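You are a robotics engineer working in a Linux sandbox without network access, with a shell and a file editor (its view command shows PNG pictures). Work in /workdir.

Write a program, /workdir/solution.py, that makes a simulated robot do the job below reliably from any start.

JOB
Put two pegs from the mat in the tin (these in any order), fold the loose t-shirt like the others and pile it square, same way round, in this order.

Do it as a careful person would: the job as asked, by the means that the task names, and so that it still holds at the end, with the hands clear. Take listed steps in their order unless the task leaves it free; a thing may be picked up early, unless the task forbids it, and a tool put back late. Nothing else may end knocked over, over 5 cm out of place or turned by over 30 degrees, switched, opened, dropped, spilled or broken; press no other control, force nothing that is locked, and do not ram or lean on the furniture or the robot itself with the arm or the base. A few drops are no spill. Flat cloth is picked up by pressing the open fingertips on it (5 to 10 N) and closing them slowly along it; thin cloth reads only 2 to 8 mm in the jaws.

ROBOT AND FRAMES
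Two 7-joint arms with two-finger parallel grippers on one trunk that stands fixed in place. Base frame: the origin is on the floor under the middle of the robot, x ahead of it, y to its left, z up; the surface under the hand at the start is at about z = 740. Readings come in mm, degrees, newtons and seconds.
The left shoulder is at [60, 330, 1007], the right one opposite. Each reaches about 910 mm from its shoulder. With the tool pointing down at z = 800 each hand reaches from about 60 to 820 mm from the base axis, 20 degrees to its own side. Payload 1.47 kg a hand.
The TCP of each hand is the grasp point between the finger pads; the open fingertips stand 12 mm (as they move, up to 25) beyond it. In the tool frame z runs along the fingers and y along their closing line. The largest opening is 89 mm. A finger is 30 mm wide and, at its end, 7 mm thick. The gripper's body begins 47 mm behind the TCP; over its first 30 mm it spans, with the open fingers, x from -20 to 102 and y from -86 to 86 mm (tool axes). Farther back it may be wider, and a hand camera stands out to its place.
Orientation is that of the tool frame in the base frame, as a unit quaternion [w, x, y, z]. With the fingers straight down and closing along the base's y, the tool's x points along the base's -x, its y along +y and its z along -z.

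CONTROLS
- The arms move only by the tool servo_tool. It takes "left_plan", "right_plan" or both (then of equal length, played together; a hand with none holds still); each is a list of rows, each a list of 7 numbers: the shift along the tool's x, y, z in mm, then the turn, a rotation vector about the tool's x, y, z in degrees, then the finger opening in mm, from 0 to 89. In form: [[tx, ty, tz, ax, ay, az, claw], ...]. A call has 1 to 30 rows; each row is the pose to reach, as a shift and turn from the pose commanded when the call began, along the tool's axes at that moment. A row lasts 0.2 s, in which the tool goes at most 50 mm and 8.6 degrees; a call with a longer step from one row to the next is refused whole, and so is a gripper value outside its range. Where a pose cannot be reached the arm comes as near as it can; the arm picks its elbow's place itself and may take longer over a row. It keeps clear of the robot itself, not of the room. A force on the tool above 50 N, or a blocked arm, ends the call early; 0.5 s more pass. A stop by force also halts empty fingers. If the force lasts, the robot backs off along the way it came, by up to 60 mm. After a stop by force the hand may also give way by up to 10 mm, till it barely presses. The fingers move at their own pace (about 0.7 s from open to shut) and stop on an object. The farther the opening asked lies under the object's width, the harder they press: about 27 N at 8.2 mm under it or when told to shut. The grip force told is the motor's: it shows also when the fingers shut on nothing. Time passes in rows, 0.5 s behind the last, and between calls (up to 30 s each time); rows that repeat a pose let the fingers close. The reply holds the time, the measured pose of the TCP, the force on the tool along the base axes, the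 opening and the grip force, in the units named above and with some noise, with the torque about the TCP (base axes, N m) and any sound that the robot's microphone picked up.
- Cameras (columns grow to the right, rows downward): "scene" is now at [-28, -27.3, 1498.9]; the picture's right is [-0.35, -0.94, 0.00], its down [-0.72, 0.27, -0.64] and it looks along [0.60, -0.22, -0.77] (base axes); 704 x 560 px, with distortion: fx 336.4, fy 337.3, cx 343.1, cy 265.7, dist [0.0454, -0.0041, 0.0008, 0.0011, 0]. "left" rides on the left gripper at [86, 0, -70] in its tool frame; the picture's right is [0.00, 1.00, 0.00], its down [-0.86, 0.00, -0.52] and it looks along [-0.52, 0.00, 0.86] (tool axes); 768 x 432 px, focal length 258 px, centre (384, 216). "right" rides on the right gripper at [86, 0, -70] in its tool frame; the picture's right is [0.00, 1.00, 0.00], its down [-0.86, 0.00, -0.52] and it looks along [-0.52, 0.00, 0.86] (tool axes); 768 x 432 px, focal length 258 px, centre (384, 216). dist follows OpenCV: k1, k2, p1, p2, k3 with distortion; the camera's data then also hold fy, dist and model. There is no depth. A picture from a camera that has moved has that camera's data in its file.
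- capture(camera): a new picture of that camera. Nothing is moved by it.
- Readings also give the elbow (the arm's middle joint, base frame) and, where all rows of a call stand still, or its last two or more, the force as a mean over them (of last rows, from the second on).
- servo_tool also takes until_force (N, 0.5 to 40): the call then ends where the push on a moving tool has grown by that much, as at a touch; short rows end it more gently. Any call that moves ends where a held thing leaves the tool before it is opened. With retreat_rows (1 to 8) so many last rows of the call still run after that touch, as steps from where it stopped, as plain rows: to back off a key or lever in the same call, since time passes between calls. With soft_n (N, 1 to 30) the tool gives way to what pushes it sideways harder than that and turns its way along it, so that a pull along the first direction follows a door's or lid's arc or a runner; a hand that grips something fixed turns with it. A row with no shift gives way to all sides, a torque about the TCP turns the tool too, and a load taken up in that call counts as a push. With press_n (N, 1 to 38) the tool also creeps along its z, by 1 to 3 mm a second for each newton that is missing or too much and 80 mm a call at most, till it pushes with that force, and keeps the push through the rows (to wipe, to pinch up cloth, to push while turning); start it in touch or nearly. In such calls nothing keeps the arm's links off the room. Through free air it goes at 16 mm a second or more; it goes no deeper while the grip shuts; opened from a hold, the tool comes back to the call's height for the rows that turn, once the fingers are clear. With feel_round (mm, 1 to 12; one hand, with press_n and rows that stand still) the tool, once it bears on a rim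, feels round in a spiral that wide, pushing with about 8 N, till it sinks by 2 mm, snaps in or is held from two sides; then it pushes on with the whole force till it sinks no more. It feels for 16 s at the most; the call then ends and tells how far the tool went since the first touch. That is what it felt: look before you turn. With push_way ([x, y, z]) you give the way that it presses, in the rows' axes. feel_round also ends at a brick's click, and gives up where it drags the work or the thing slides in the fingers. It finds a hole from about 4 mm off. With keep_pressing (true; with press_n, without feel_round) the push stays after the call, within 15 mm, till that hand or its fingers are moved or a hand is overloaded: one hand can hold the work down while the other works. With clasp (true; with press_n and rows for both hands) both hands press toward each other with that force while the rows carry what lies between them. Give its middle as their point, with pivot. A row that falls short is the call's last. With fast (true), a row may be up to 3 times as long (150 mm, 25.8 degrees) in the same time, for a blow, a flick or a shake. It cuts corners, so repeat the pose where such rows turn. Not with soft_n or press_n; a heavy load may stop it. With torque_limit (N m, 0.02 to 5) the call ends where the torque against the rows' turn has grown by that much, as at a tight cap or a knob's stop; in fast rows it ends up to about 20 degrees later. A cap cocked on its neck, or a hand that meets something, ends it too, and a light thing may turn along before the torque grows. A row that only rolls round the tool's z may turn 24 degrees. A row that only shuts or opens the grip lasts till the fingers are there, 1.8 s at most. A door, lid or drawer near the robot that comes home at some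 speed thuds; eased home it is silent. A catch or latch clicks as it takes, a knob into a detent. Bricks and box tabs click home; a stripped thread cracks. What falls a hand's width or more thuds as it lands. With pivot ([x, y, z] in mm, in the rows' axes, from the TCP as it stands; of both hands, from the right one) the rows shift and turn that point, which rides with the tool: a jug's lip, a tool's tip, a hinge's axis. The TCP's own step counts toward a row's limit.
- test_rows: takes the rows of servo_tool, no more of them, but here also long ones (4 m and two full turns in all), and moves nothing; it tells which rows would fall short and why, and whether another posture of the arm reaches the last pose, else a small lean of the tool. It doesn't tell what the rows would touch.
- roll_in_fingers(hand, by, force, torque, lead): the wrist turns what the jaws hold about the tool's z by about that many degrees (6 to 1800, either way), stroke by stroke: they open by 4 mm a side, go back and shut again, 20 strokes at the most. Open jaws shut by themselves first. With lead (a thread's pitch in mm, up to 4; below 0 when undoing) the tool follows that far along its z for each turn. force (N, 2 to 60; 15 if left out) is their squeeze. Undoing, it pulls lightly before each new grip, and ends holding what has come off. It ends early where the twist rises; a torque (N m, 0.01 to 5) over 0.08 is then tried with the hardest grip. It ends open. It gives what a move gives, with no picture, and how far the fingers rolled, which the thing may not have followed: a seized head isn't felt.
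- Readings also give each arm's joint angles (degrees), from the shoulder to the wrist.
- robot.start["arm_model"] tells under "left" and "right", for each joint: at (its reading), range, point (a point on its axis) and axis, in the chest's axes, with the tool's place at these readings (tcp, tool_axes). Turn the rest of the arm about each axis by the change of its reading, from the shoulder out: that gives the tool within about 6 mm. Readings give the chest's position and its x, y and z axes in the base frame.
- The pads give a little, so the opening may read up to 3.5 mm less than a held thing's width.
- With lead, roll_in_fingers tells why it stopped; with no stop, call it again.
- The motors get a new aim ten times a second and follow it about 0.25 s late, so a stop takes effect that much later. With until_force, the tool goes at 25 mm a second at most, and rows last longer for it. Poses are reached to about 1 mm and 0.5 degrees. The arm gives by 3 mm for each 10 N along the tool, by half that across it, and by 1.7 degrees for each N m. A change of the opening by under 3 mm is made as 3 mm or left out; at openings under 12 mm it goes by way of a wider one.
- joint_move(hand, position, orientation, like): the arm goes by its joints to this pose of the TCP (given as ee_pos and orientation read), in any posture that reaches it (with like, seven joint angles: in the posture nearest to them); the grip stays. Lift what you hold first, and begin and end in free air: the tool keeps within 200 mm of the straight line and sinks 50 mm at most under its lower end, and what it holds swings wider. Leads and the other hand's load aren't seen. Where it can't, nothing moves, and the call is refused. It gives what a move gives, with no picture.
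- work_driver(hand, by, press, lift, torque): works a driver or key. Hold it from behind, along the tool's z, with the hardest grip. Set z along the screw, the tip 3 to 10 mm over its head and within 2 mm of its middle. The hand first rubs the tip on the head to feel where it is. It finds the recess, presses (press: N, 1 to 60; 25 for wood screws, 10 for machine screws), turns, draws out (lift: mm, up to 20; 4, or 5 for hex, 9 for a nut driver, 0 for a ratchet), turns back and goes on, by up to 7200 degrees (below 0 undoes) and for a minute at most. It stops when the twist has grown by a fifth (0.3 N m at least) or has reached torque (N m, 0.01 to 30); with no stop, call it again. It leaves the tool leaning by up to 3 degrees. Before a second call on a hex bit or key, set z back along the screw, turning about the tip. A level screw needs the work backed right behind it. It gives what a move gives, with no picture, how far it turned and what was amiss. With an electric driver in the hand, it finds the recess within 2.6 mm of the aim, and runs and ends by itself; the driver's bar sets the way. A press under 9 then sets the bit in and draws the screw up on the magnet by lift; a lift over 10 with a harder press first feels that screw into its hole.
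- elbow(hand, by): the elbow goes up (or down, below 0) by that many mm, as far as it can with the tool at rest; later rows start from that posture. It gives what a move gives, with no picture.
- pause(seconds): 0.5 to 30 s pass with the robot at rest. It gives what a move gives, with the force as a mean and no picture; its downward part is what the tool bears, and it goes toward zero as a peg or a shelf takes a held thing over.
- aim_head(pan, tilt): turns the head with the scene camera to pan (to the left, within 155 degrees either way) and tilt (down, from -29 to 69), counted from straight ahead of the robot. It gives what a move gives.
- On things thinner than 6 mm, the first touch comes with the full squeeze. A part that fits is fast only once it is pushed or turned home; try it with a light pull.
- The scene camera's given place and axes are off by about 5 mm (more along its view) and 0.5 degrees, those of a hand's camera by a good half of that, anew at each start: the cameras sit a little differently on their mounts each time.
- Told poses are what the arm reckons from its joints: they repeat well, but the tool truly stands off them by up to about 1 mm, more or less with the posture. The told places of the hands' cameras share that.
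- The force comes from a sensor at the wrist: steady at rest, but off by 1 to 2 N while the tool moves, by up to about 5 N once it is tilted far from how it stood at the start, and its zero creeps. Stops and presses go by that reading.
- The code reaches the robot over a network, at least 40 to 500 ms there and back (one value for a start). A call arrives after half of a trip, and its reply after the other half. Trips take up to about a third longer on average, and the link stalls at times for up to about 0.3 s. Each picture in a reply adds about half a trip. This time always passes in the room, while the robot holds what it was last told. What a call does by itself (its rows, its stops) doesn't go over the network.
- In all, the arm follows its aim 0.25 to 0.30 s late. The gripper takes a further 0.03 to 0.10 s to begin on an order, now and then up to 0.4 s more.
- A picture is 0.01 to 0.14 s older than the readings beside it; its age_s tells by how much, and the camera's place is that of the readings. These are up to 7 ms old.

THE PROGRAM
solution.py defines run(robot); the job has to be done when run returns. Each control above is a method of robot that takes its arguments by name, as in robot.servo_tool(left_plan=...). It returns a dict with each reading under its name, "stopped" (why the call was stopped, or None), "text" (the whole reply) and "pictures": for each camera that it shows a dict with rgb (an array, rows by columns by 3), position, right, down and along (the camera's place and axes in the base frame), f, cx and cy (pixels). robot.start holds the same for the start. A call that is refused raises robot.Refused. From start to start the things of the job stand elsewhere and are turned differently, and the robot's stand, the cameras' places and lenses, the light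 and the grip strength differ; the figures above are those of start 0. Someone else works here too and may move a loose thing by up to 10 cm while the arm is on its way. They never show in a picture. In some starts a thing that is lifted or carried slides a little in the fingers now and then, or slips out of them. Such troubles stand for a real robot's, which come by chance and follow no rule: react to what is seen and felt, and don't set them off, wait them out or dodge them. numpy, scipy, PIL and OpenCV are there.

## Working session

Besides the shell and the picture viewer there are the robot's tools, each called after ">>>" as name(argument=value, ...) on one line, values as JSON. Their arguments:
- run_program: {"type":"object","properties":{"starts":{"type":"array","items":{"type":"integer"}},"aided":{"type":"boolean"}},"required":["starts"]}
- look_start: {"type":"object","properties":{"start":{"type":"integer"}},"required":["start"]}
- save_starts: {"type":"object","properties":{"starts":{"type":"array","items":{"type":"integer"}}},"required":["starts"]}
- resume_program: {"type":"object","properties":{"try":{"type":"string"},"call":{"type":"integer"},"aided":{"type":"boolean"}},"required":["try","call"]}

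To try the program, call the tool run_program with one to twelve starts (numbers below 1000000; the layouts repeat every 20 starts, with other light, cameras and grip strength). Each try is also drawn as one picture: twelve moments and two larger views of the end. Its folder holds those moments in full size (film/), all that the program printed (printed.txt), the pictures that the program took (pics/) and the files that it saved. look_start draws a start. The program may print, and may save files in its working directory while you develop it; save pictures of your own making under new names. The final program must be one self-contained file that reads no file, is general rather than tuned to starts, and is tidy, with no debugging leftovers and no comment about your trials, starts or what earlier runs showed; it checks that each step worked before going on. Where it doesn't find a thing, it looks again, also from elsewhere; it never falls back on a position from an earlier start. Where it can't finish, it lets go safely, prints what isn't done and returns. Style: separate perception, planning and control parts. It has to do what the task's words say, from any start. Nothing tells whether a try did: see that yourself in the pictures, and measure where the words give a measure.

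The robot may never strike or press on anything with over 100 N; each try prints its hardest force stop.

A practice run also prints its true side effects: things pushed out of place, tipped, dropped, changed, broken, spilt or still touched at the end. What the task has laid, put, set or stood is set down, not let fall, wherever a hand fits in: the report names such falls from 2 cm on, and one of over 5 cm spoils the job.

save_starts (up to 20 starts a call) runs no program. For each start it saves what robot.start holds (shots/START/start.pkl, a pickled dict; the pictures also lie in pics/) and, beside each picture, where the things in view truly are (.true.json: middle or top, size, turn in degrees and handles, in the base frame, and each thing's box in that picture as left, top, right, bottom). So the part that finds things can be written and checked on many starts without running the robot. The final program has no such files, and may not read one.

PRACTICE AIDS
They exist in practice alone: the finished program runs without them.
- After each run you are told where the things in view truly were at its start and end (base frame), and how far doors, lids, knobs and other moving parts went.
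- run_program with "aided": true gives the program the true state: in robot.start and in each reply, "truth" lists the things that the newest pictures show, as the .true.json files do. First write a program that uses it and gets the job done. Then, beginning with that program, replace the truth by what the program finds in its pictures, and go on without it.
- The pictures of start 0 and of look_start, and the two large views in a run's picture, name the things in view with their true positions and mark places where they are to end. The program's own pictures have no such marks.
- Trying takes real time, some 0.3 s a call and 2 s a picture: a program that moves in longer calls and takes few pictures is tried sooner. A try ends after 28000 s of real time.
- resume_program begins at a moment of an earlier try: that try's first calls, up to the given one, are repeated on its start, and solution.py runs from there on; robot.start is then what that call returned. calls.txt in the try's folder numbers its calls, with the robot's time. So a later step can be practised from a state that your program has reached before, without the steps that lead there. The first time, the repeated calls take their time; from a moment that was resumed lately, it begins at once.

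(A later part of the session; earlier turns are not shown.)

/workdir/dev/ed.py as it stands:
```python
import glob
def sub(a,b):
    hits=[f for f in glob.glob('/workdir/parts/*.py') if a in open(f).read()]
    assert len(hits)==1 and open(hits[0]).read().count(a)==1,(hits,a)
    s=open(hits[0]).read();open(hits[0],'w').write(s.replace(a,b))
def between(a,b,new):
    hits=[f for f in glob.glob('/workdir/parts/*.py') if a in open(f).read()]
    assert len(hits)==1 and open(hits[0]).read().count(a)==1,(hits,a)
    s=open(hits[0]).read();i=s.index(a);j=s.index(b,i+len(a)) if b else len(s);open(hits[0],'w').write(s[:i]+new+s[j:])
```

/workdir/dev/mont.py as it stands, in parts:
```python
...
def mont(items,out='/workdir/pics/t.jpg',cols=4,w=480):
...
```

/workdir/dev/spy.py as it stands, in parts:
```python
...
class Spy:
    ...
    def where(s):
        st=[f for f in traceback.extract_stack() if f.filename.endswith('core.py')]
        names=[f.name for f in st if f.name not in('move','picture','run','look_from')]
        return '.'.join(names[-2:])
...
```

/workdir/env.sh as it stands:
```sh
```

View /workdir/pics/t.jpg

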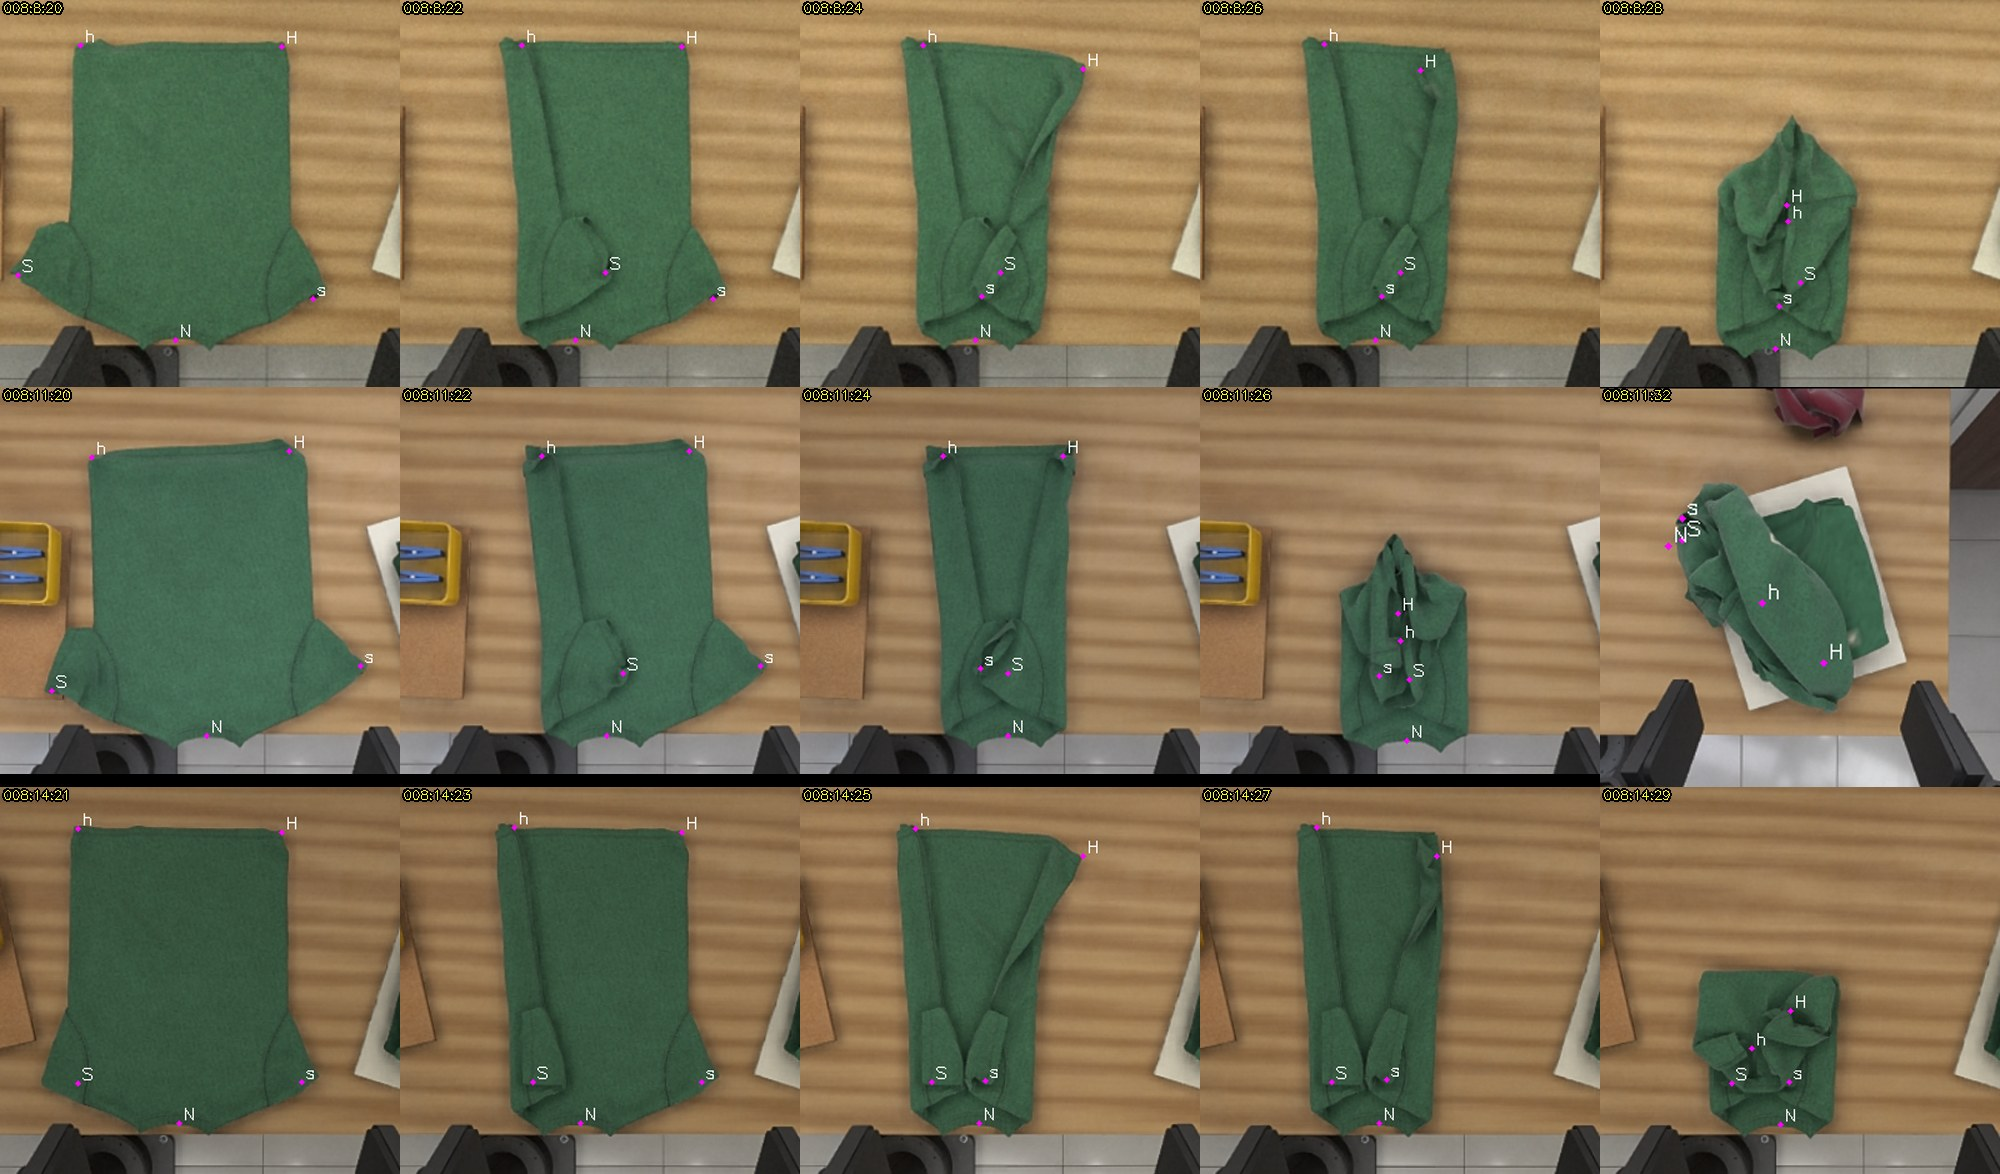

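```bash
mkdir -p /workdir/sim; cd /workdir; . ./env.sh; cat > sim/cloth.py <<'E'
"""my own rough cloth model for rehearsing (mm at the interface)"""
import numpy as np, mujoco, cv2, time, pickle
from scipy.spatial.transform import Rotation as Rot
def mesh(nu=12,nv=16):
    P=[];idx={}
    top=lambda u:np.interp(abs(u),[0,20,40,57,148,175],[17,15,9,0,43,60])
    for i in range(nu+1):
        u=-175+350*i/nu
        for j in range(nv+1):
            v=460*j/nv
            w=max(0,1-j/7)
            idx[i,j]=len(P);P.append((u,v+top(u)*w+(2.75*min(j,7)/7*(1-max(j-7,0)/9))))
    T=[]
    def quad(a,b,c,d,flip): T.extend([(a,b,c),(a,c,d)] if flip else [(a,b,d),(b,c,d)])
    for i in range(nu):
        for j in range(nv): quad(idx[i,j],idx[i+1,j],idx[i+1,j+1],idx[i,j+1],(i+j)%2)
    for s in(1,-1):
        col=[idx[nu if s>0 else 0,j] for j in range(0,8,1)]
        root=np.array([P[k] for k in col]);end=np.linspace((s*270,127),(s*216,214),8)
        prev=col
        for k in(1,2,3):
            new=[]
            for q in root+(end-root)*k/3: new.append(len(P));P.append(tuple(q))
            for j in range(7):
                a,b,c,d=(prev[j],new[j],new[j+1],prev[j+1]) if s>0 else (new[j],prev[j],prev[j+1],new[j+1])
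                quad(a,b,c,d,(j+k)%2)
            prev=new
    return np.array(P),np.array(T)
class Sim:
    def __init__(s,X=None,pile=None,young=2e4,mu=0.6,mus=0.6,r=1.8,dt=0.002,mass=0.13):
        s.uv,s.T=mesh();n=s.n=len(s.uv);s.pile=pile
        s.rest=np.c_[s.uv[:,1]+295,s.uv[:,0]-330,np.full(n,r)]
        b=''.join(f'<body name="v{i}" pos="{p[0]/1e3} {p[1]/1e3} {p[2]/1e3}"><inertial pos="0 0 0" mass="{mass/n}" diaginertia="1e-7 1e-7 1e-7"/>'+''.join(f'<joint type="slide" axis="{a}" damping="{2*mass/n}"/>' for a in('1 0 0','0 1 0','0 0 1'))+f'<geom type="sphere" size="{r/1e3}" mass="0" contype="0" conaffinity="2" friction="{mu}" solref="0.005 1"/></body>' for i,p in enumerate(s.rest))
        def flex(name,tris,extra):
            ids=sorted(set(tris.ravel()));m={a:k for k,a in enumerate(ids)}
            return f'<flex name="{name}" dim="2" radius="{r/1e3}" body="{" ".join(f"v{i}" for i in ids)}" vertex="{"0 0 0 "*len(ids)}" element="{" ".join(str(m[a]) for a in tris.ravel())}">{extra}</flex>'
        f=flex('c',s.T,f'<contact contype="0" conaffinity="0" selfcollide="none" internal="false"/><elasticity young="{young}" poisson="0" thickness="0.002" elastic2d="bend"/>')
        c=s.uv[s.T].mean(1);key=np.digitize(c[:,0],[-175,-87,0,87,175])*10+np.digitize(c[:,1],[115,230,345])
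        for k in sorted(set(key)): f+=flex(f'p{k}',s.T[key==k],f'<contact contype="1" conaffinity="1" selfcollide="auto" internal="false" friction="{mus}" solref="0.005 1" condim="3"/>')
        g=f'<geom type="box" size="0.35 0.6 0.05" pos="0.63 -0.42 -0.05" contype="2" conaffinity="0" friction="{mu}" solref="0.005 1"/>'
        if pile:
            x,y,a=pile;g+=f'<body pos="{x/1e3} {y/1e3} 0" euler="0 0 {a}"><geom type="box" size="0.155 0.125 0.024" pos="0 0 -0.016" friction="{mu}" solref="0.005 1"/><geom type="box" size="0.122 0.1075 0.0445" pos="0 0 0.0045" friction="{mu}" solref="0.005 1"/></body>'
        eq='<flex flex="c" solref="0.005 1"/>'+''.join(f'<connect name="g{i}" site1="m{i}" site2="s{i}" active="false" solref="0.005 1"/>' for i in range(n))
        for i in range(n): b=b.replace(f'<body name="v{i}" ',f'<body name="v{i}"  ',1)
        b=''.join(x+f'<site name="s{i}"/></body>' for i,x in enumerate(b.split('</body>')[:-1]))
        mo=''.join(f'<body mocap="true"><site name="m{i}"/></body>' for i in range(n))
        s.m=mujoco.MjModel.from_xml_string(f'<mujoco><option timestep="{dt}" solver="CG" iterations="30" ls_iterations="8" tolerance="1e-7" jacobian="sparse" cone="elliptic" integrator="Euler"/><size memory="300M"/><worldbody>{g}{b}{mo}</worldbody><deformable>{f}</deformable><equality>{eq}</equality></mujoco>')
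        s.d=mujoco.MjData(s.m);s.dt=dt;s.hands={};s.shots=[]
        if X is not None: s.X=X
    @property
    def X(s): return s.rest+s.d.qpos.reshape(-1,3)*1e3
    @X.setter
    def X(s,X): s.d.qpos[:]=((X-s.rest)/1e3).ravel();s.d.qvel[:]=0
    def wait(s,t):
        for _ in range(int(t/s.dt)): mujoco.mj_step(s.m,s.d)
    def grab(s,h,p,closing=0,opening=28,width=30):
        X=s.X;c=np.array([np.cos(np.radians(closing)),np.sin(np.radians(closing))]);a=np.array([-c[1],c[0]]);d=X[:,:2]-p[:2]
        ids=np.where((abs(d@c)<opening/2+3)&(abs(d@a)<width/2+3))[0]
        if not len(ids): ids=[np.argmin(np.linalg.norm(d,axis=1))]
        tip=np.array([p[0],p[1],X[ids,2].min()]);off=X[ids]-tip
        s.hands[h]=dict(ids=np.array(ids),tip=tip,off=off,R=Rot.identity())
        s.d.mocap_pos[ids]=X[ids]/1e3;s.d.eq_active[1+np.array(ids)]=1;return len(ids)
    def drop(s,*hs):
        for h in hs or list(s.hands): s.d.eq_active[1+s.hands.pop(h)['ids']]=0
        s.wait(0.5)
    def go(s,t=None,speed=200,rot=None,**goals):
        a={h:s.hands[h]['tip'].copy() for h in goals};b={h:np.array(goals[h],float) for h in goals}
        t=t or max(np.linalg.norm(b[h]-a[h]) for h in goals)/speed;n=max(int(t/s.dt),1)
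        r0={h:s.hands[h]['R'] for h in goals};rv=np.radians(rot) if rot is not None else np.zeros(3)
        for k in range(1,n+1):
            for h in goals:
                H=s.hands[h];H['tip']=a[h]+(b[h]-a[h])*k/n
                if rot is not None and(k%5==0 or k==n): H['R']=Rot.from_rotvec(rv*k/n)*r0[h]
                s.d.mocap_pos[H['ids']]=(H['tip']+H['off']@H['R'].as_matrix().T)/1e3
            mujoco.mj_step(s.m,s.d)
    def tip(s,h): return s.hands[h]['tip'].copy()
    def at(s,u,v): return s.X[np.argmin(np.linalg.norm(s.uv-(u,v),axis=1))]
    def shot(s,label='',size=640):
        X=s.X;c=(X[:,:2].max(0)+X[:,:2].min(0))/2;k=400/size
        px=lambda P:np.round(np.stack([(c[1]-P[...,1])*k+200,(c[0]-P[...,0])*k+200],-1)).astype(np.int32)
        im=np.full((400,400,3),(190,150,100),np.uint8)
        cv2.line(im,*map(tuple,px(np.array([[280,300],[280,-1100]])).tolist()),(60,60,60),1)
        if s.pile:
            x,y,a=s.pile;R=Rot.from_euler('z',a,degrees=True).as_matrix()[:2,:2];box=px(np.array([(-122,-107),(122,-107),(122,107),(-122,107)])@R.T+(x,y));cv2.fillPoly(im,[box],(200,200,210))
        zb=np.full((400,400),-1e9);yy,xx=np.mgrid[:400,:400]
        for t in s.T:
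            P=X[t];q=px(P);x0,y0=np.maximum(q.min(0),0);x1,y1=np.minimum(q.max(0)+1,400)
            M=np.r_[q.T,[[1,1,1]]].astype(float)
            if abs(np.linalg.det(M))<1 or x1<=x0 or y1<=y0: continue
            w=np.stack([xx[y0:y1,x0:x1],yy[y0:y1,x0:x1],np.ones((y1-y0,x1-x0))],-1)@np.linalg.inv(M).T
            z=w@P[:,2];ok=(w>=-1e-6).all(-1)&(z>zb[y0:y1,x0:x1]);nrm=np.cross(P[1]-P[0],P[2]-P[0]);nrm/=np.linalg.norm(nrm)
            face=nrm[2]>0;nrm*=np.sign(nrm[2]);sh=0.45+0.6*max(nrm@[0.45,0.45,0.77],0)
            uv=w@s.uv[t];col=np.zeros(ok.shape+(3,))+((70,160,90) if face else (60,120,130))
            if face: col[np.hypot(uv[...,0],uv[...,1]-135)<25]=(240,140,40)
            col[np.hypot(uv[...,0]/60,(uv[...,1]+0)/38)<1]=(20,70,30)
            im[y0:y1,x0:x1][ok]=np.clip(col*sh,0,255)[ok];zb[y0:y1,x0:x1][ok]=z[ok]
        e=np.abs(cv2.Laplacian(np.maximum(zb,-5),cv2.CV_64F))>2.5;im[e]=im[e]//2
        if s.pile: cv2.polylines(im,[box],True,(255,255,255),1)
        for H in s.hands.values(): cv2.circle(im,tuple(px(H['tip']).tolist()),4,(255,0,0),-1)
        s.shots.append((label,im))
E
cat > sim/e1.py <<'E'
import sys;from cloth import *;from mont import mont
out=[]
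for young in (2e3,2e4,1e5):
    t=time.time();s=Sim(young=young);s.wait(0.2)
    p=s.at(250,160);print(s.grab('r',p,90));R=p[1]+330-104
    for sh,z in((0.15,10+.45*R),(0.5,12+.7*R),(0.85,18+.3*R),(1,20)): s.go(t=0.5,r=(p[0],p[1]-2*R*sh,z))
    s.shot(f'{young}');s.drop();s.shot();out+=s.shots;print(time.time()-t,s.d.time,s.d.ncon,s.X[:,2].max(),s.at(175,460))
mont(out,cols=6,w=300)
E
cd sim; timeout 500 python3 e1.py
```

```text
3
4.917596340179443 2.6999999999999242 303 34.243670330682214 [ 724.41242002 -243.79407431    9.30210401]
3
5.189424991607666 2.6999999999999242 425 30.83258745782502 [ 725.25122128 -243.29982194    8.85026677]
3
5.167099475860596 2.6999999999999242 417 47.967918651883835 [ 725.55510377 -239.19373485   10.6877255 ]WARNING: flex 'p0' is not rigid and has no equality constraints or passive forces
Element name 'p0', id 1, line 1

WARNING: flex 'p1' is not rigid and has no equality constraints or passive forces
Element name 'p1', id 2, line 1

WARNING: flex 'p10' is not rigid and has no equality constraints or passive forces
Element name 'p10', id 3, line 1

WARNING: flex 'p11' is not rigid and has no equality constraints or passive forces
Element name 'p11', id 4, line 1

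WARNING: flex 'p12' is not rigid and has no equality constraints or passive forces
Element name 'p12', id 5, line 1

WARNING: flex 'p13' is not rigid and has no equality constraints or passive forces
Element name 'p13', id 6, line 1

WARNING: flex 'p20' is not rigid and has no equality constraints or passive forces
Element name 'p20', id 7, line 1

WARNING: flex 'p21' is not rigid and has no equality constraints or passive forces
Element name 'p21', id 8, line 1

WARNING: flex 'p22' is not rigid and has no equality constraints or passive forces
Element name 'p22', id 9, line 1

WARNING: flex 'p23' is not rigid and has no equality constraints or passive forces
Element name 'p23', id 10, line 1

WARNING: flex 'p30' is not rigid and has no equality constraints or passive forces
Element name 'p30', id 11, line 1

WARNING: flex 'p31' is not rigid and has no equality constraints or passive forces
Element name 'p31', id 12, line 1

WARNING: flex 'p32' is not rigid and has no equality constraints or passive forces
Element name 'p32', id 13, line 1

WARNING: flex 'p33' is not rigid and has no equality constraints or passive forces
Element name 'p33', id 14, line 1

WARNING: flex 'p40' is not rigid and has no equality constraints or passive forces
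Element name 'p40', id 15, line 1

WARNING: flex 'p41' is not rigid and has no equality constraints or passive forces
Element name 'p41', id 16, line 1

WARNING: flex 'p42' is not rigid and has no equality constraints or passive forces
Element name 'p42', id 17, line 1

WARNING: flex 'p43' is not rigid and has no equality constraints or passive forces
Element name 'p43', id 18, line 1

WARNING: flex 'p50' is not rigid and has no equality constraints or passive forces
Element name 'p50', id 19, line 1

WARNING: flex 'p51' is not rigid and has no equality constraints or passive forces
Element name 'p51', id 20, line 1

WARNING: flex 'p0' is not rigid and has no equality constraints or passive forces
Element name 'p0', id 1, line 1

WARNING: flex 'p1' is not rigid and has no equality constraints or passive forces
Element name 'p1', id 2, line 1

WARNING: flex 'p10' is not rigid and has no equality constraints or passive forces
Element name 'p10', id 3, line 1

WARNING: flex 'p11' is not rigid and has no equality constraints or passive forces
Element name 'p11', id 4, line 1

WARNING: flex 'p12' is not rigid and has no equality constraints or passive forces
Element name 'p12', id 5, line 1

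WARNING: flex 'p13' is not rigid and has no equality constraints or passive forces
Element name 'p13', id 6, line 1

WARNING: flex 'p20' is not rigid and has no equality constraints or passive forces
Element name 'p20', id 7, line 1

WARNING: flex 'p21' is not rigid and has no equality constraints or passive forces
Element name 'p21', id 8, line 1

WARNING: flex 'p22' is not rigid and has no equality constraints or passive forces
Element name 'p22', id 9, line 1

WARNING: flex 'p23' is not rigid and has no equality constraints or passive forces
Element name 'p23', id 10, line 1

WARNING: flex 'p30' is not rigid and has no equality constraints or passive forces
Element name 'p30', id 11, line 1

WARNING: flex 'p31' is not rigid and has no equality constraints or passive forces
Element name 'p31', id 12, line 1

WARNING: flex 'p32' is not rigid and has no equality constraints or passive forces
Element name 'p32', id 13, line 1

WARNING: flex 'p33' is not rigid and has no equality constraints or passive forces
Element name 'p33', id 14, line 1

WARNING: flex 'p40' is not rigid and has no equality constraints or passive forces
Element name 'p40', id 15, line 1

WARNING: flex 'p41' is not rigid and has no equality constraints or passive forces
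Element name 'p41', id 16, line 1

WARNING: flex 'p42' is not rigid and has no equality constraints or passive forces
Element name 'p42', id 17, line 1

WARNING: flex 'p43' is not rigid and has no equality constraints or passive forces
Element name 'p43', id 18, line 1

WARNING: flex 'p50' is not rigid and has no equality constraints or passive forces
Element name 'p50', id 19, line 1

WARNING: flex 'p51' is not rigid and has no equality constraints or passive forces
Element name 'p51', id 20, line 1

WARNING: flex 'p0' is not rigid and has no equality constraints or passive forces
Element name 'p0', id 1, line 1

WARNING: flex 'p1' is not rigid and has no equality constraints or passive forces
Element name 'p1', id 2, line 1

WARNING: flex 'p10' is not rigid and has no equality constraints or passive forces
Element name 'p10', id 3, line 1

WARNING: flex 'p11' is not rigid and has no equality constraints or passive forces
Element name 'p11', id 4, line 1

WARNING: flex 'p12' is not rigid and has no equality constraints or passive forces
Element name 'p12', id 5, line 1

WARNING: flex 'p13' is not rigid and has no equality constraints or passive forces
Element name 'p13', id 6, line 1

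WARNING: flex 'p20' is not rigid and has no equality constraints or passive forces
Element name 'p20', id 7, line 1

WARNING: flex 'p21' is not rigid and has no equality constraints or passive forces
Element name 'p21', id 8, line 1

WARNING: flex 'p22' is not rigid and has no equality constraints or passive forces
Element name 'p22', id 9, line 1

WARNING: flex 'p23' is not rigid and has no equality constraints or passive forces
Element name 'p23', id 10, line 1

WARNING: flex 'p30' is not rigid and has no equality constraints or passive forces
Element name 'p30', id 11, line 1

WARNING: flex 'p31' is not rigid and has no equality constraints or passive forces
Element name 'p31', id 12, line 1

WARNING: flex 'p32' is not rigid and has no equality constraints or passive forces
Element name 'p32', id 13, line 1

WARNING: flex 'p33' is not rigid and has no equality constraints or passive forces
Element name 'p33', id 14, line 1

WARNING: flex 'p40' is not rigid and has no equality constraints or passive forces
Element name 'p40', id 15, line 1

WARNING: flex 'p41' is not rigid and has no equality constraints or passive forces
Element name 'p41', id 16, line 1

WARNING: flex 'p42' is not rigid and has no equality constraints or passive forces
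Element name 'p42', id 17, line 1

WARNING: flex 'p43' is not rigid and has no equality constraints or passive forces
Element name 'p43', id 18, line 1

WARNING: flex 'p50' is not rigid and has no equality constraints or passive forces
Element name 'p50', id 19, line 1

WARNING: flex 'p51' is not rigid and has no equality constraints or passive forces
Element name 'p51', id 20, line 1
```

```bash
cd /workdir; sed -i 's/^import numpy as np, mujoco, cv2, time, pickle/import numpy as np, mujoco, cv2, time, pickle, warnings\nwarnings.simplefilter("ignore");mujoco.set_mju_user_warning(lambda t:None)/' sim/cloth.py; rm -f sim/MUJOCO_LOG.TXT
```

```text
(no output)
```

View /workdir/pics/t.jpg

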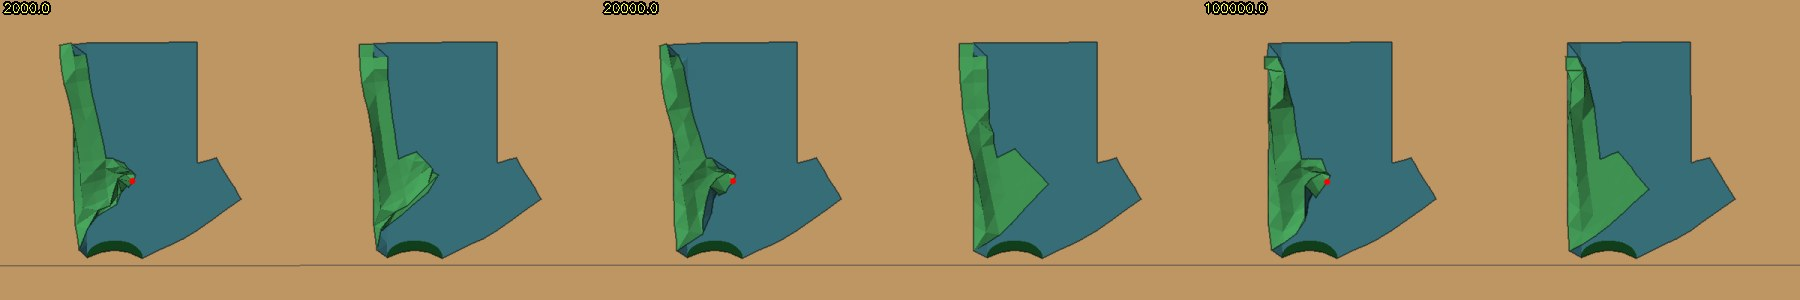

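```bash
cd /workdir; . ./env.sh; cat > sim/lib.py <<'E'
from cloth import *;from mont import mont
from multiprocessing import Pool
def fold_in(s,p,side,line=104,arch=1.,y0=-330):
    s.grab('r',p,90);R=side*(p[1]-y0)-line
    for sh,z in((0.15,8+.45*R*arch),(0.5,8+.7*R*arch),(0.85,14+.3*R*arch),(1,16)): s.go(t=0.4,r=(p[0],p[1]-side*2*R*sh,z))
    s.drop()
def par(f,args,cols,w=300,out='/workdir/pics/t.jpg'):
    with Pool(2) as P: R=P.map(f,args,1)
    mont([x for r in R for x in r],cols=cols,w=w,out=out)
def size(s):
    X=s.X;(cx,cy),(a,b),ang=cv2.minAreaRect(X[:,:2].astype(np.float32));return f'{a:.0f}x{b:.0f} z{X[:,2].max():.0f}'
E
cat > sim/e2.py <<'E'
from lib import *
def f(a):
    young,order=a;s=Sim(young=young);s.wait(0.2)
    for side in(1,-1):
        for what in order:
            p=s.at(side*175,{'h':460,'m':400,'n':350}[what]) if what!='s' else s.at(side*245,165)
            p=p+(-12 if what=='h' else 0,-side*10,0)
            fold_in(s,p,side,100);s.shot(f'{a} '+size(s))
    np.save(f'strip_{young:.0f}_{order}.npy',s.X)
    return s.shots
par(f,[(y,o) for y in(5e3,3e4) for o in('hs','ms','ns')],8,240)
E
cd sim; time python3 e2.py 2>/dev/null
```

```text
real	1m5.775s
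user	1m54.238s
sys	0m0.348s
```

View /workdir/pics/t.jpg

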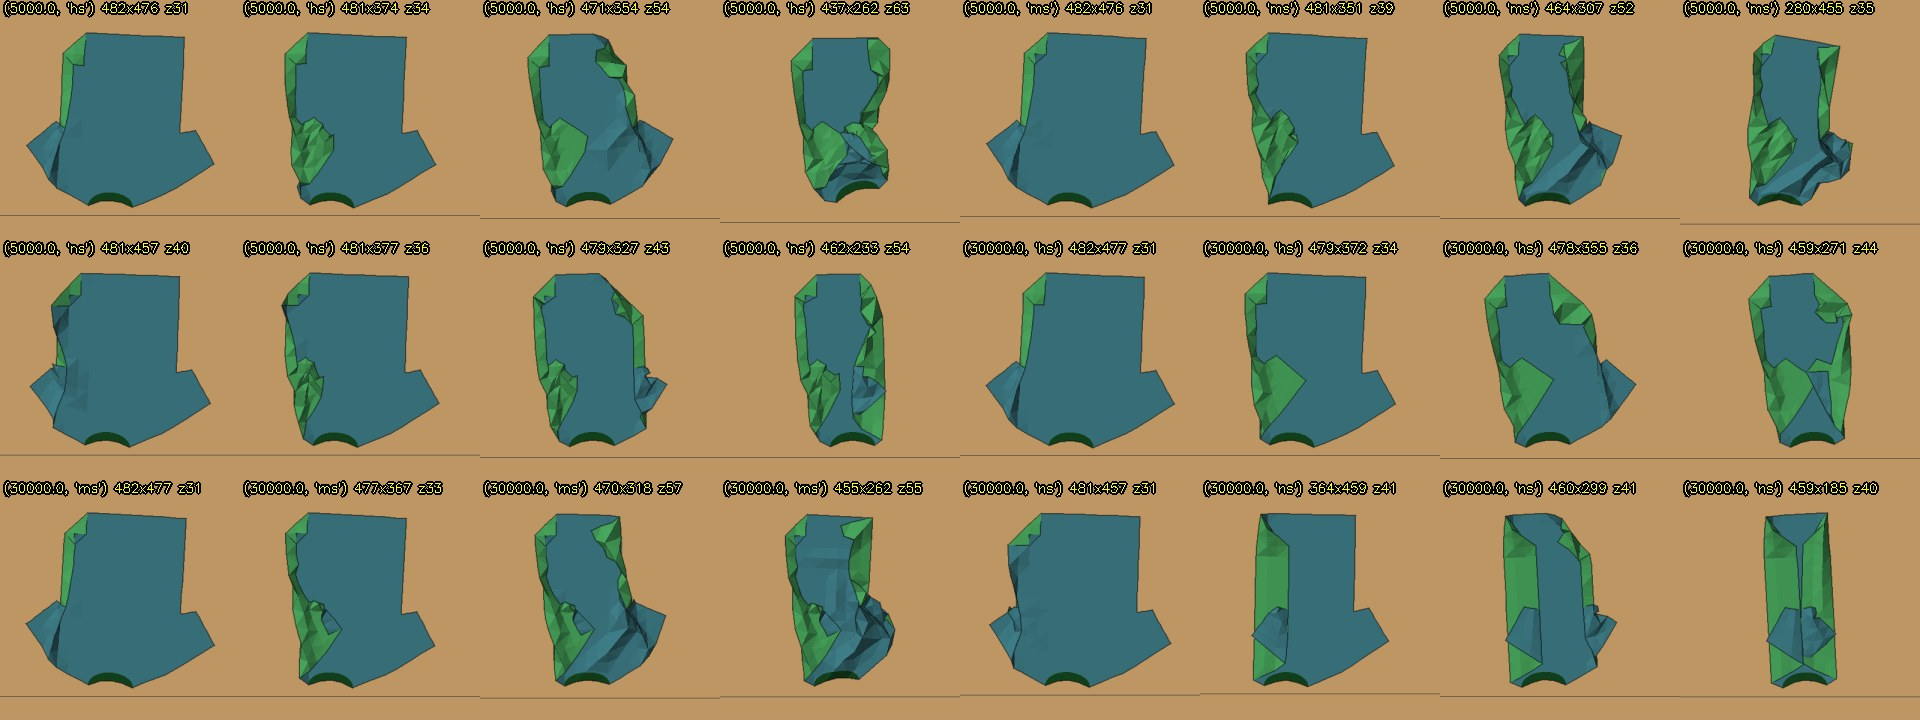

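```bash
cd /workdir; . ./env.sh; cat > sim/e3.py <<'E'
from lib import *
import sys
S={}
def prof(s,side=1):
    X=s.X;P=(X[s.T][:,None]*np.array([[1,0,0],[0,1,0],[0,0,1],[.5,.5,0],[0,.5,.5],[.5,0,.5]])[None,:,:,None]).sum(2).reshape(-1,3)
    return [int(max(side*(P[abs(P[:,0]-295-v)<16,1]+330),default=0)) for v in(80,160,240,340,440)]
def f(a):
    young,g,h,over,dv,T=a
    s=Sim(young=young,mu=0.8);s.wait(0.1);X0=s.X
    uv={'mid':(235,165),'low':(210,200),'pit':(172,215)}[g];p=np.array([295+uv[1],uv[0]-330,2]);s.grab('r',p,90);R=uv[0]-104
    to=lambda u,z,d=0:(p[0]+d,u-330,z)
    s.go(t=T,r=to(uv[0]-0.35*R,0.6*h*R));s.go(t=T,r=to(104-over*.5,h*R,dv))
    s.go(t=T,r=to(104-0.7*R-over,0.55*h*R+8,dv));s.go(t=T,r=to(104-R,18))
    s.drop();d=np.linalg.norm((s.X-X0)[s.uv[:,0]<60],axis=1).max()
    s.shot(f'{a[1:]}');l,im=s.shots[0];cv2.putText(im,f'{prof(s)} d{d:.0f}',(5,390),0,0.8,(0,0,0),2)
    return s.shots
A=[(1.5e4,g,h,o,dv,T) for g in('mid','low') for h,o,dv,T in((.4,0,0,.4),(.7,0,0,.4),(1.,0,0,.4),(1.3,0,0,.4),(.7,40,0,.4),(1,40,0,.4),(.7,0,-40,.4),(.7,0,40,.4),(1,0,-40,.4),(.7,0,0,.12),(1,0,0,.12),(1,0,0,.2))]
A+=[(1.5e4,'pit',h,o,dv,T) for h,o,dv,T in((.7,0,0,.4),(1.,0,0,.4),(1.5,0,0,.4),(2,0,0,.4),(1,40,0,.4),(1.5,40,0,.4),(1.5,0,0,.12),(2,0,0,.2))]
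par(f,A,8,240)
E
cd sim; time python3 e3.py 2>/dev/null
```

```text
real	0m50.651s
user	1m38.286s
sys	0m0.370s
```

View /workdir/pics/t.jpg

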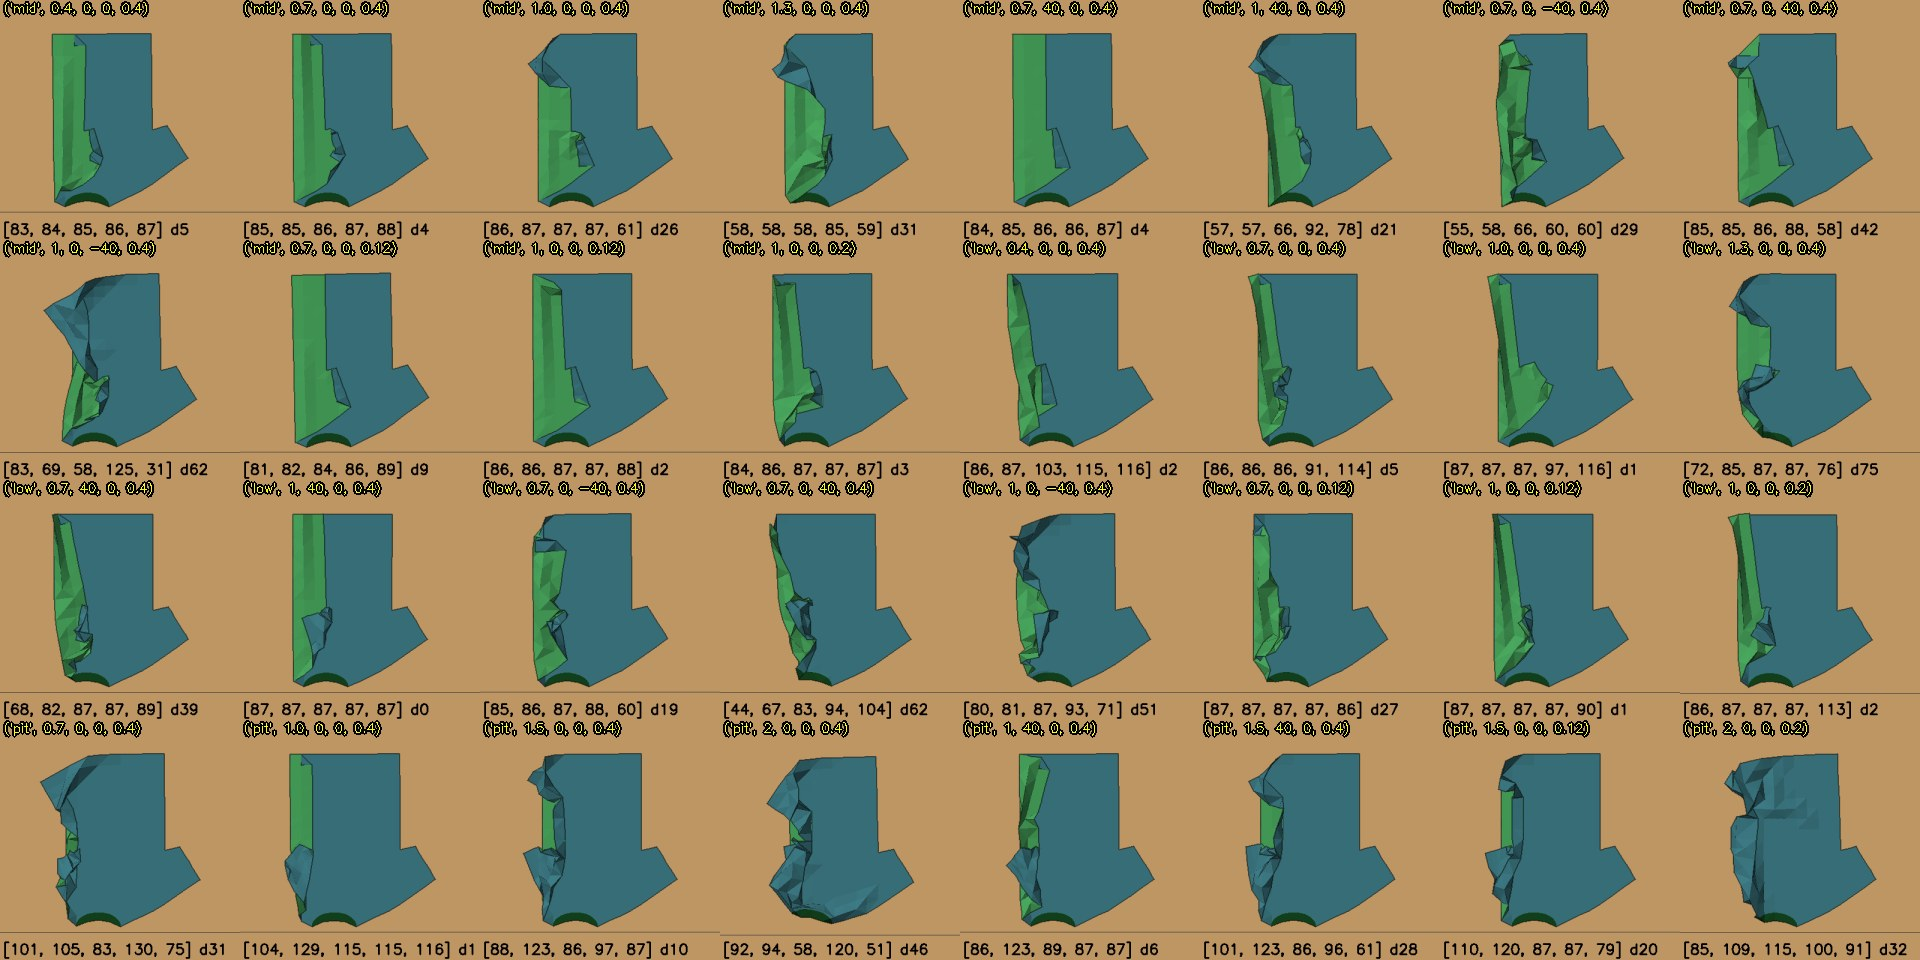

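```bash
cd /workdir; . ./env.sh; python3 - <<'E'
from ed import sub
f='sim/cloth.py'
t=open(f).read()
t=t.replace("def quad(a,b,c,d,flip): T.extend","D=[]\n    def quad(a,b,c,d,flip): D.extend([(a,c),(b,d)]);Q.update(tuple(sorted(e)) for e in((a,b),(b,c),(c,d),(d,a)));T.extend").replace("    T=[]\n","    T=[];Q=set()\n")
t=t.replace("return np.array(P),np.array(T)","return np.array(P),np.array(T),np.array(sorted(Q)),np.array(D)")
t=t.replace("s.uv,s.T=mesh()","s.uv,s.T,Q,D=mesh(nu,nv)").replace("mass=0.13):","mass=0.13,shear=0.025,nu=14,nv=16):")
t=t.replace('dim="2" radius','dim="{tris.shape[1]-1}" radius')
t=t.replace("        c=s.uv[s.T]","        for nm,E in(('q',Q),('d',D)): f+=flex(nm,E,'<contact contype=\"0\" conaffinity=\"0\" selfcollide=\"none\" internal=\"false\"/>')\n        c=s.uv[s.T]")
t=t.replace("""eq='<flex flex="c" solref="0.005 1"/>'""","""eq=f'<flex flex="q" solref="0.004 1" solimp="0.95 0.97 0.001"/><flex flex="d" solref="{shear} 1"/>'""").replace("[1+","[2+")
open(f,'w').write(t)
t=open('sim/e3.py').read()
t=t.replace("young,g,h,over,dv,T=a","young,sh,g,h,over,dv,T=a").replace("mu=0.8)","mu=0.8,shear=sh)").replace("{a[1:]}","{a}")
t=t[:t.index('A=[')]+"A=[(y,sh,g,h,o,0,.4) for y,sh in((1e4,.02),(1e4,.05),(6e4,.02),(6e4,.05)) for g in('mid','low') for h,o in((.4,0),(.7,0),(1,0),(.7,40))]\npar(f,A,8,240)\n"
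open('sim/e3.py','w').write(t)
E
cd sim; time python3 e3.py 2>&1 | tail -5
```

```text
real	0m50.281s
user	1m37.709s
sys	0m0.346s
```

View /workdir/pics/t.jpg

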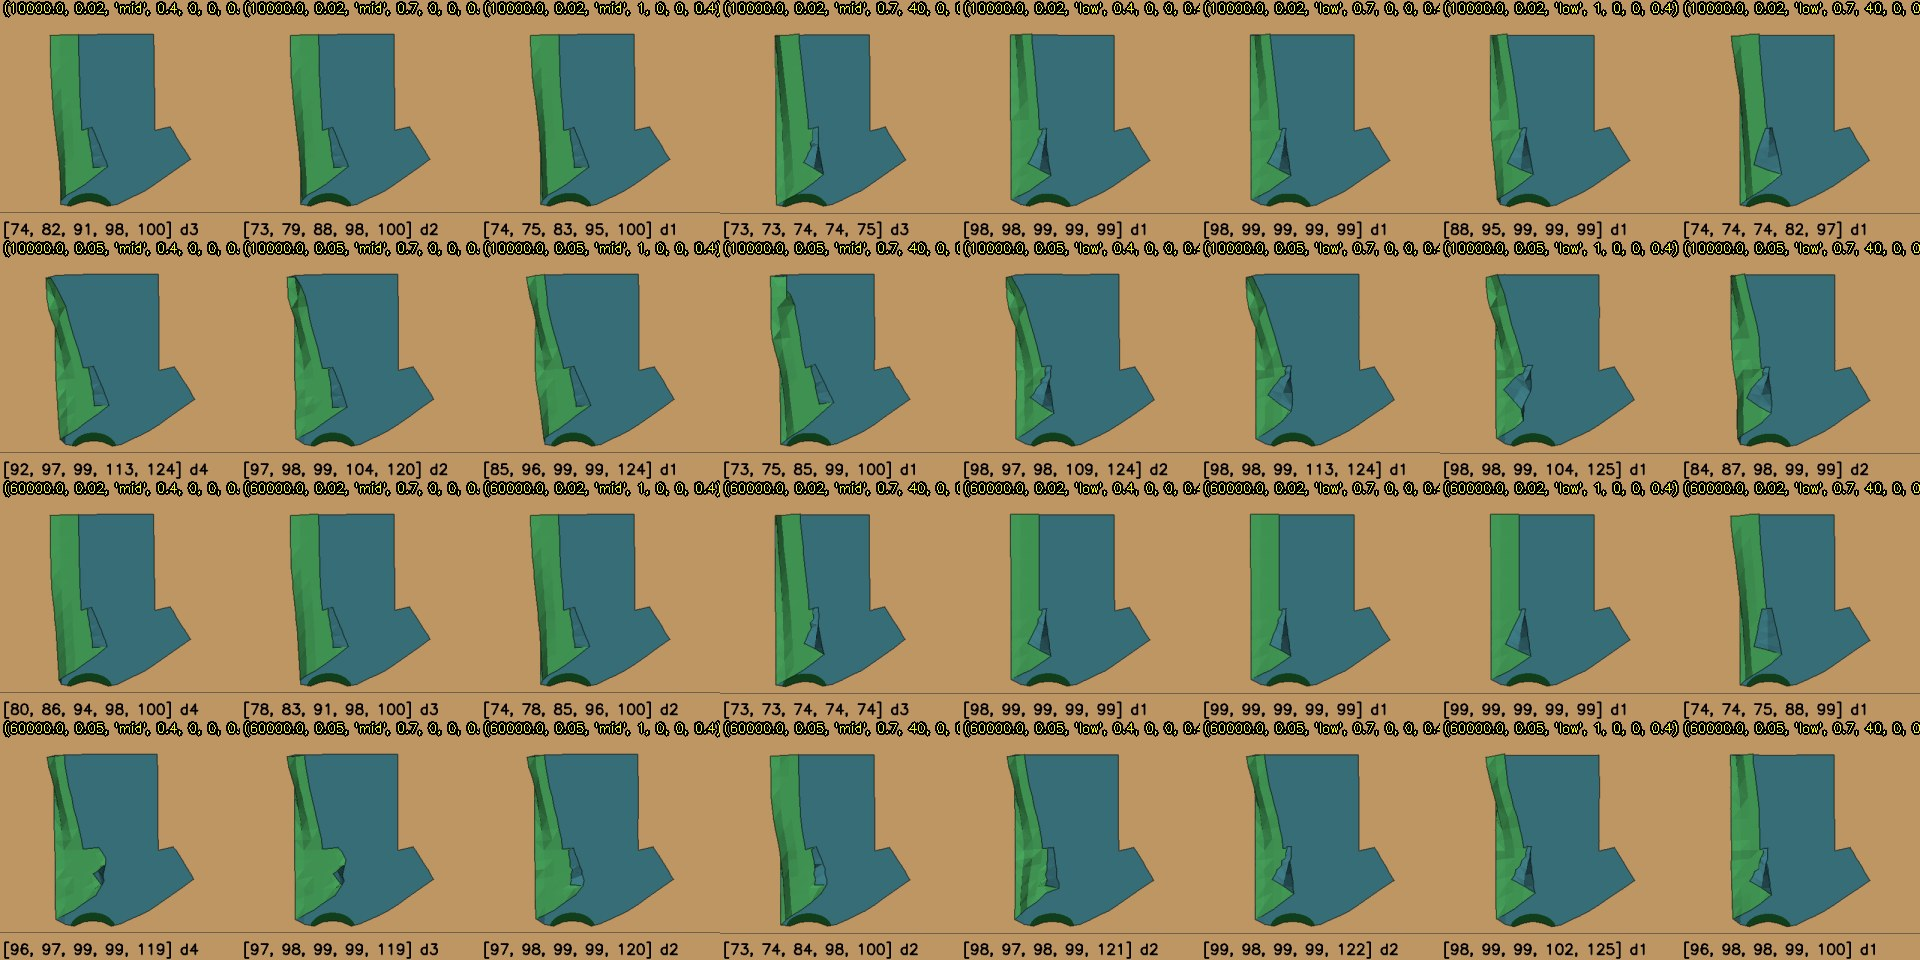

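```bash
cd /workdir; . ./env.sh; python3 - <<'E'
t=open('sim/e3.py').read()
t=t.replace("r=to(104-over*.5,h*R,dv))","r=to(104-over*.5,h*R,dv*.6))").replace("r=to(104-R,18))","r=to(104-R,18,dv))").replace("R=uv[0]-104","R=uv[0]-108").replace("to(104","to(108")
t=t[:t.index('A=[')]+"A=[(y,sh,g,h,0,dv,.4) for y,sh in((2e4,.035),(6e4,.05)) for g,h in(('mid',.4),('mid',.8),('low',.4),('low',.8)) for dv in(0,-20,-40,-60)]\npar(f,A,8,240)\n"
t=t.replace("{a}","{a[1:-1]}")
open('sim/e3.py','w').write(t)
E
cd sim; time python3 e3.py 2>&1 | tail -5
```

```text
real	1m7.835s
user	2m10.158s
sys	0m0.328s
```

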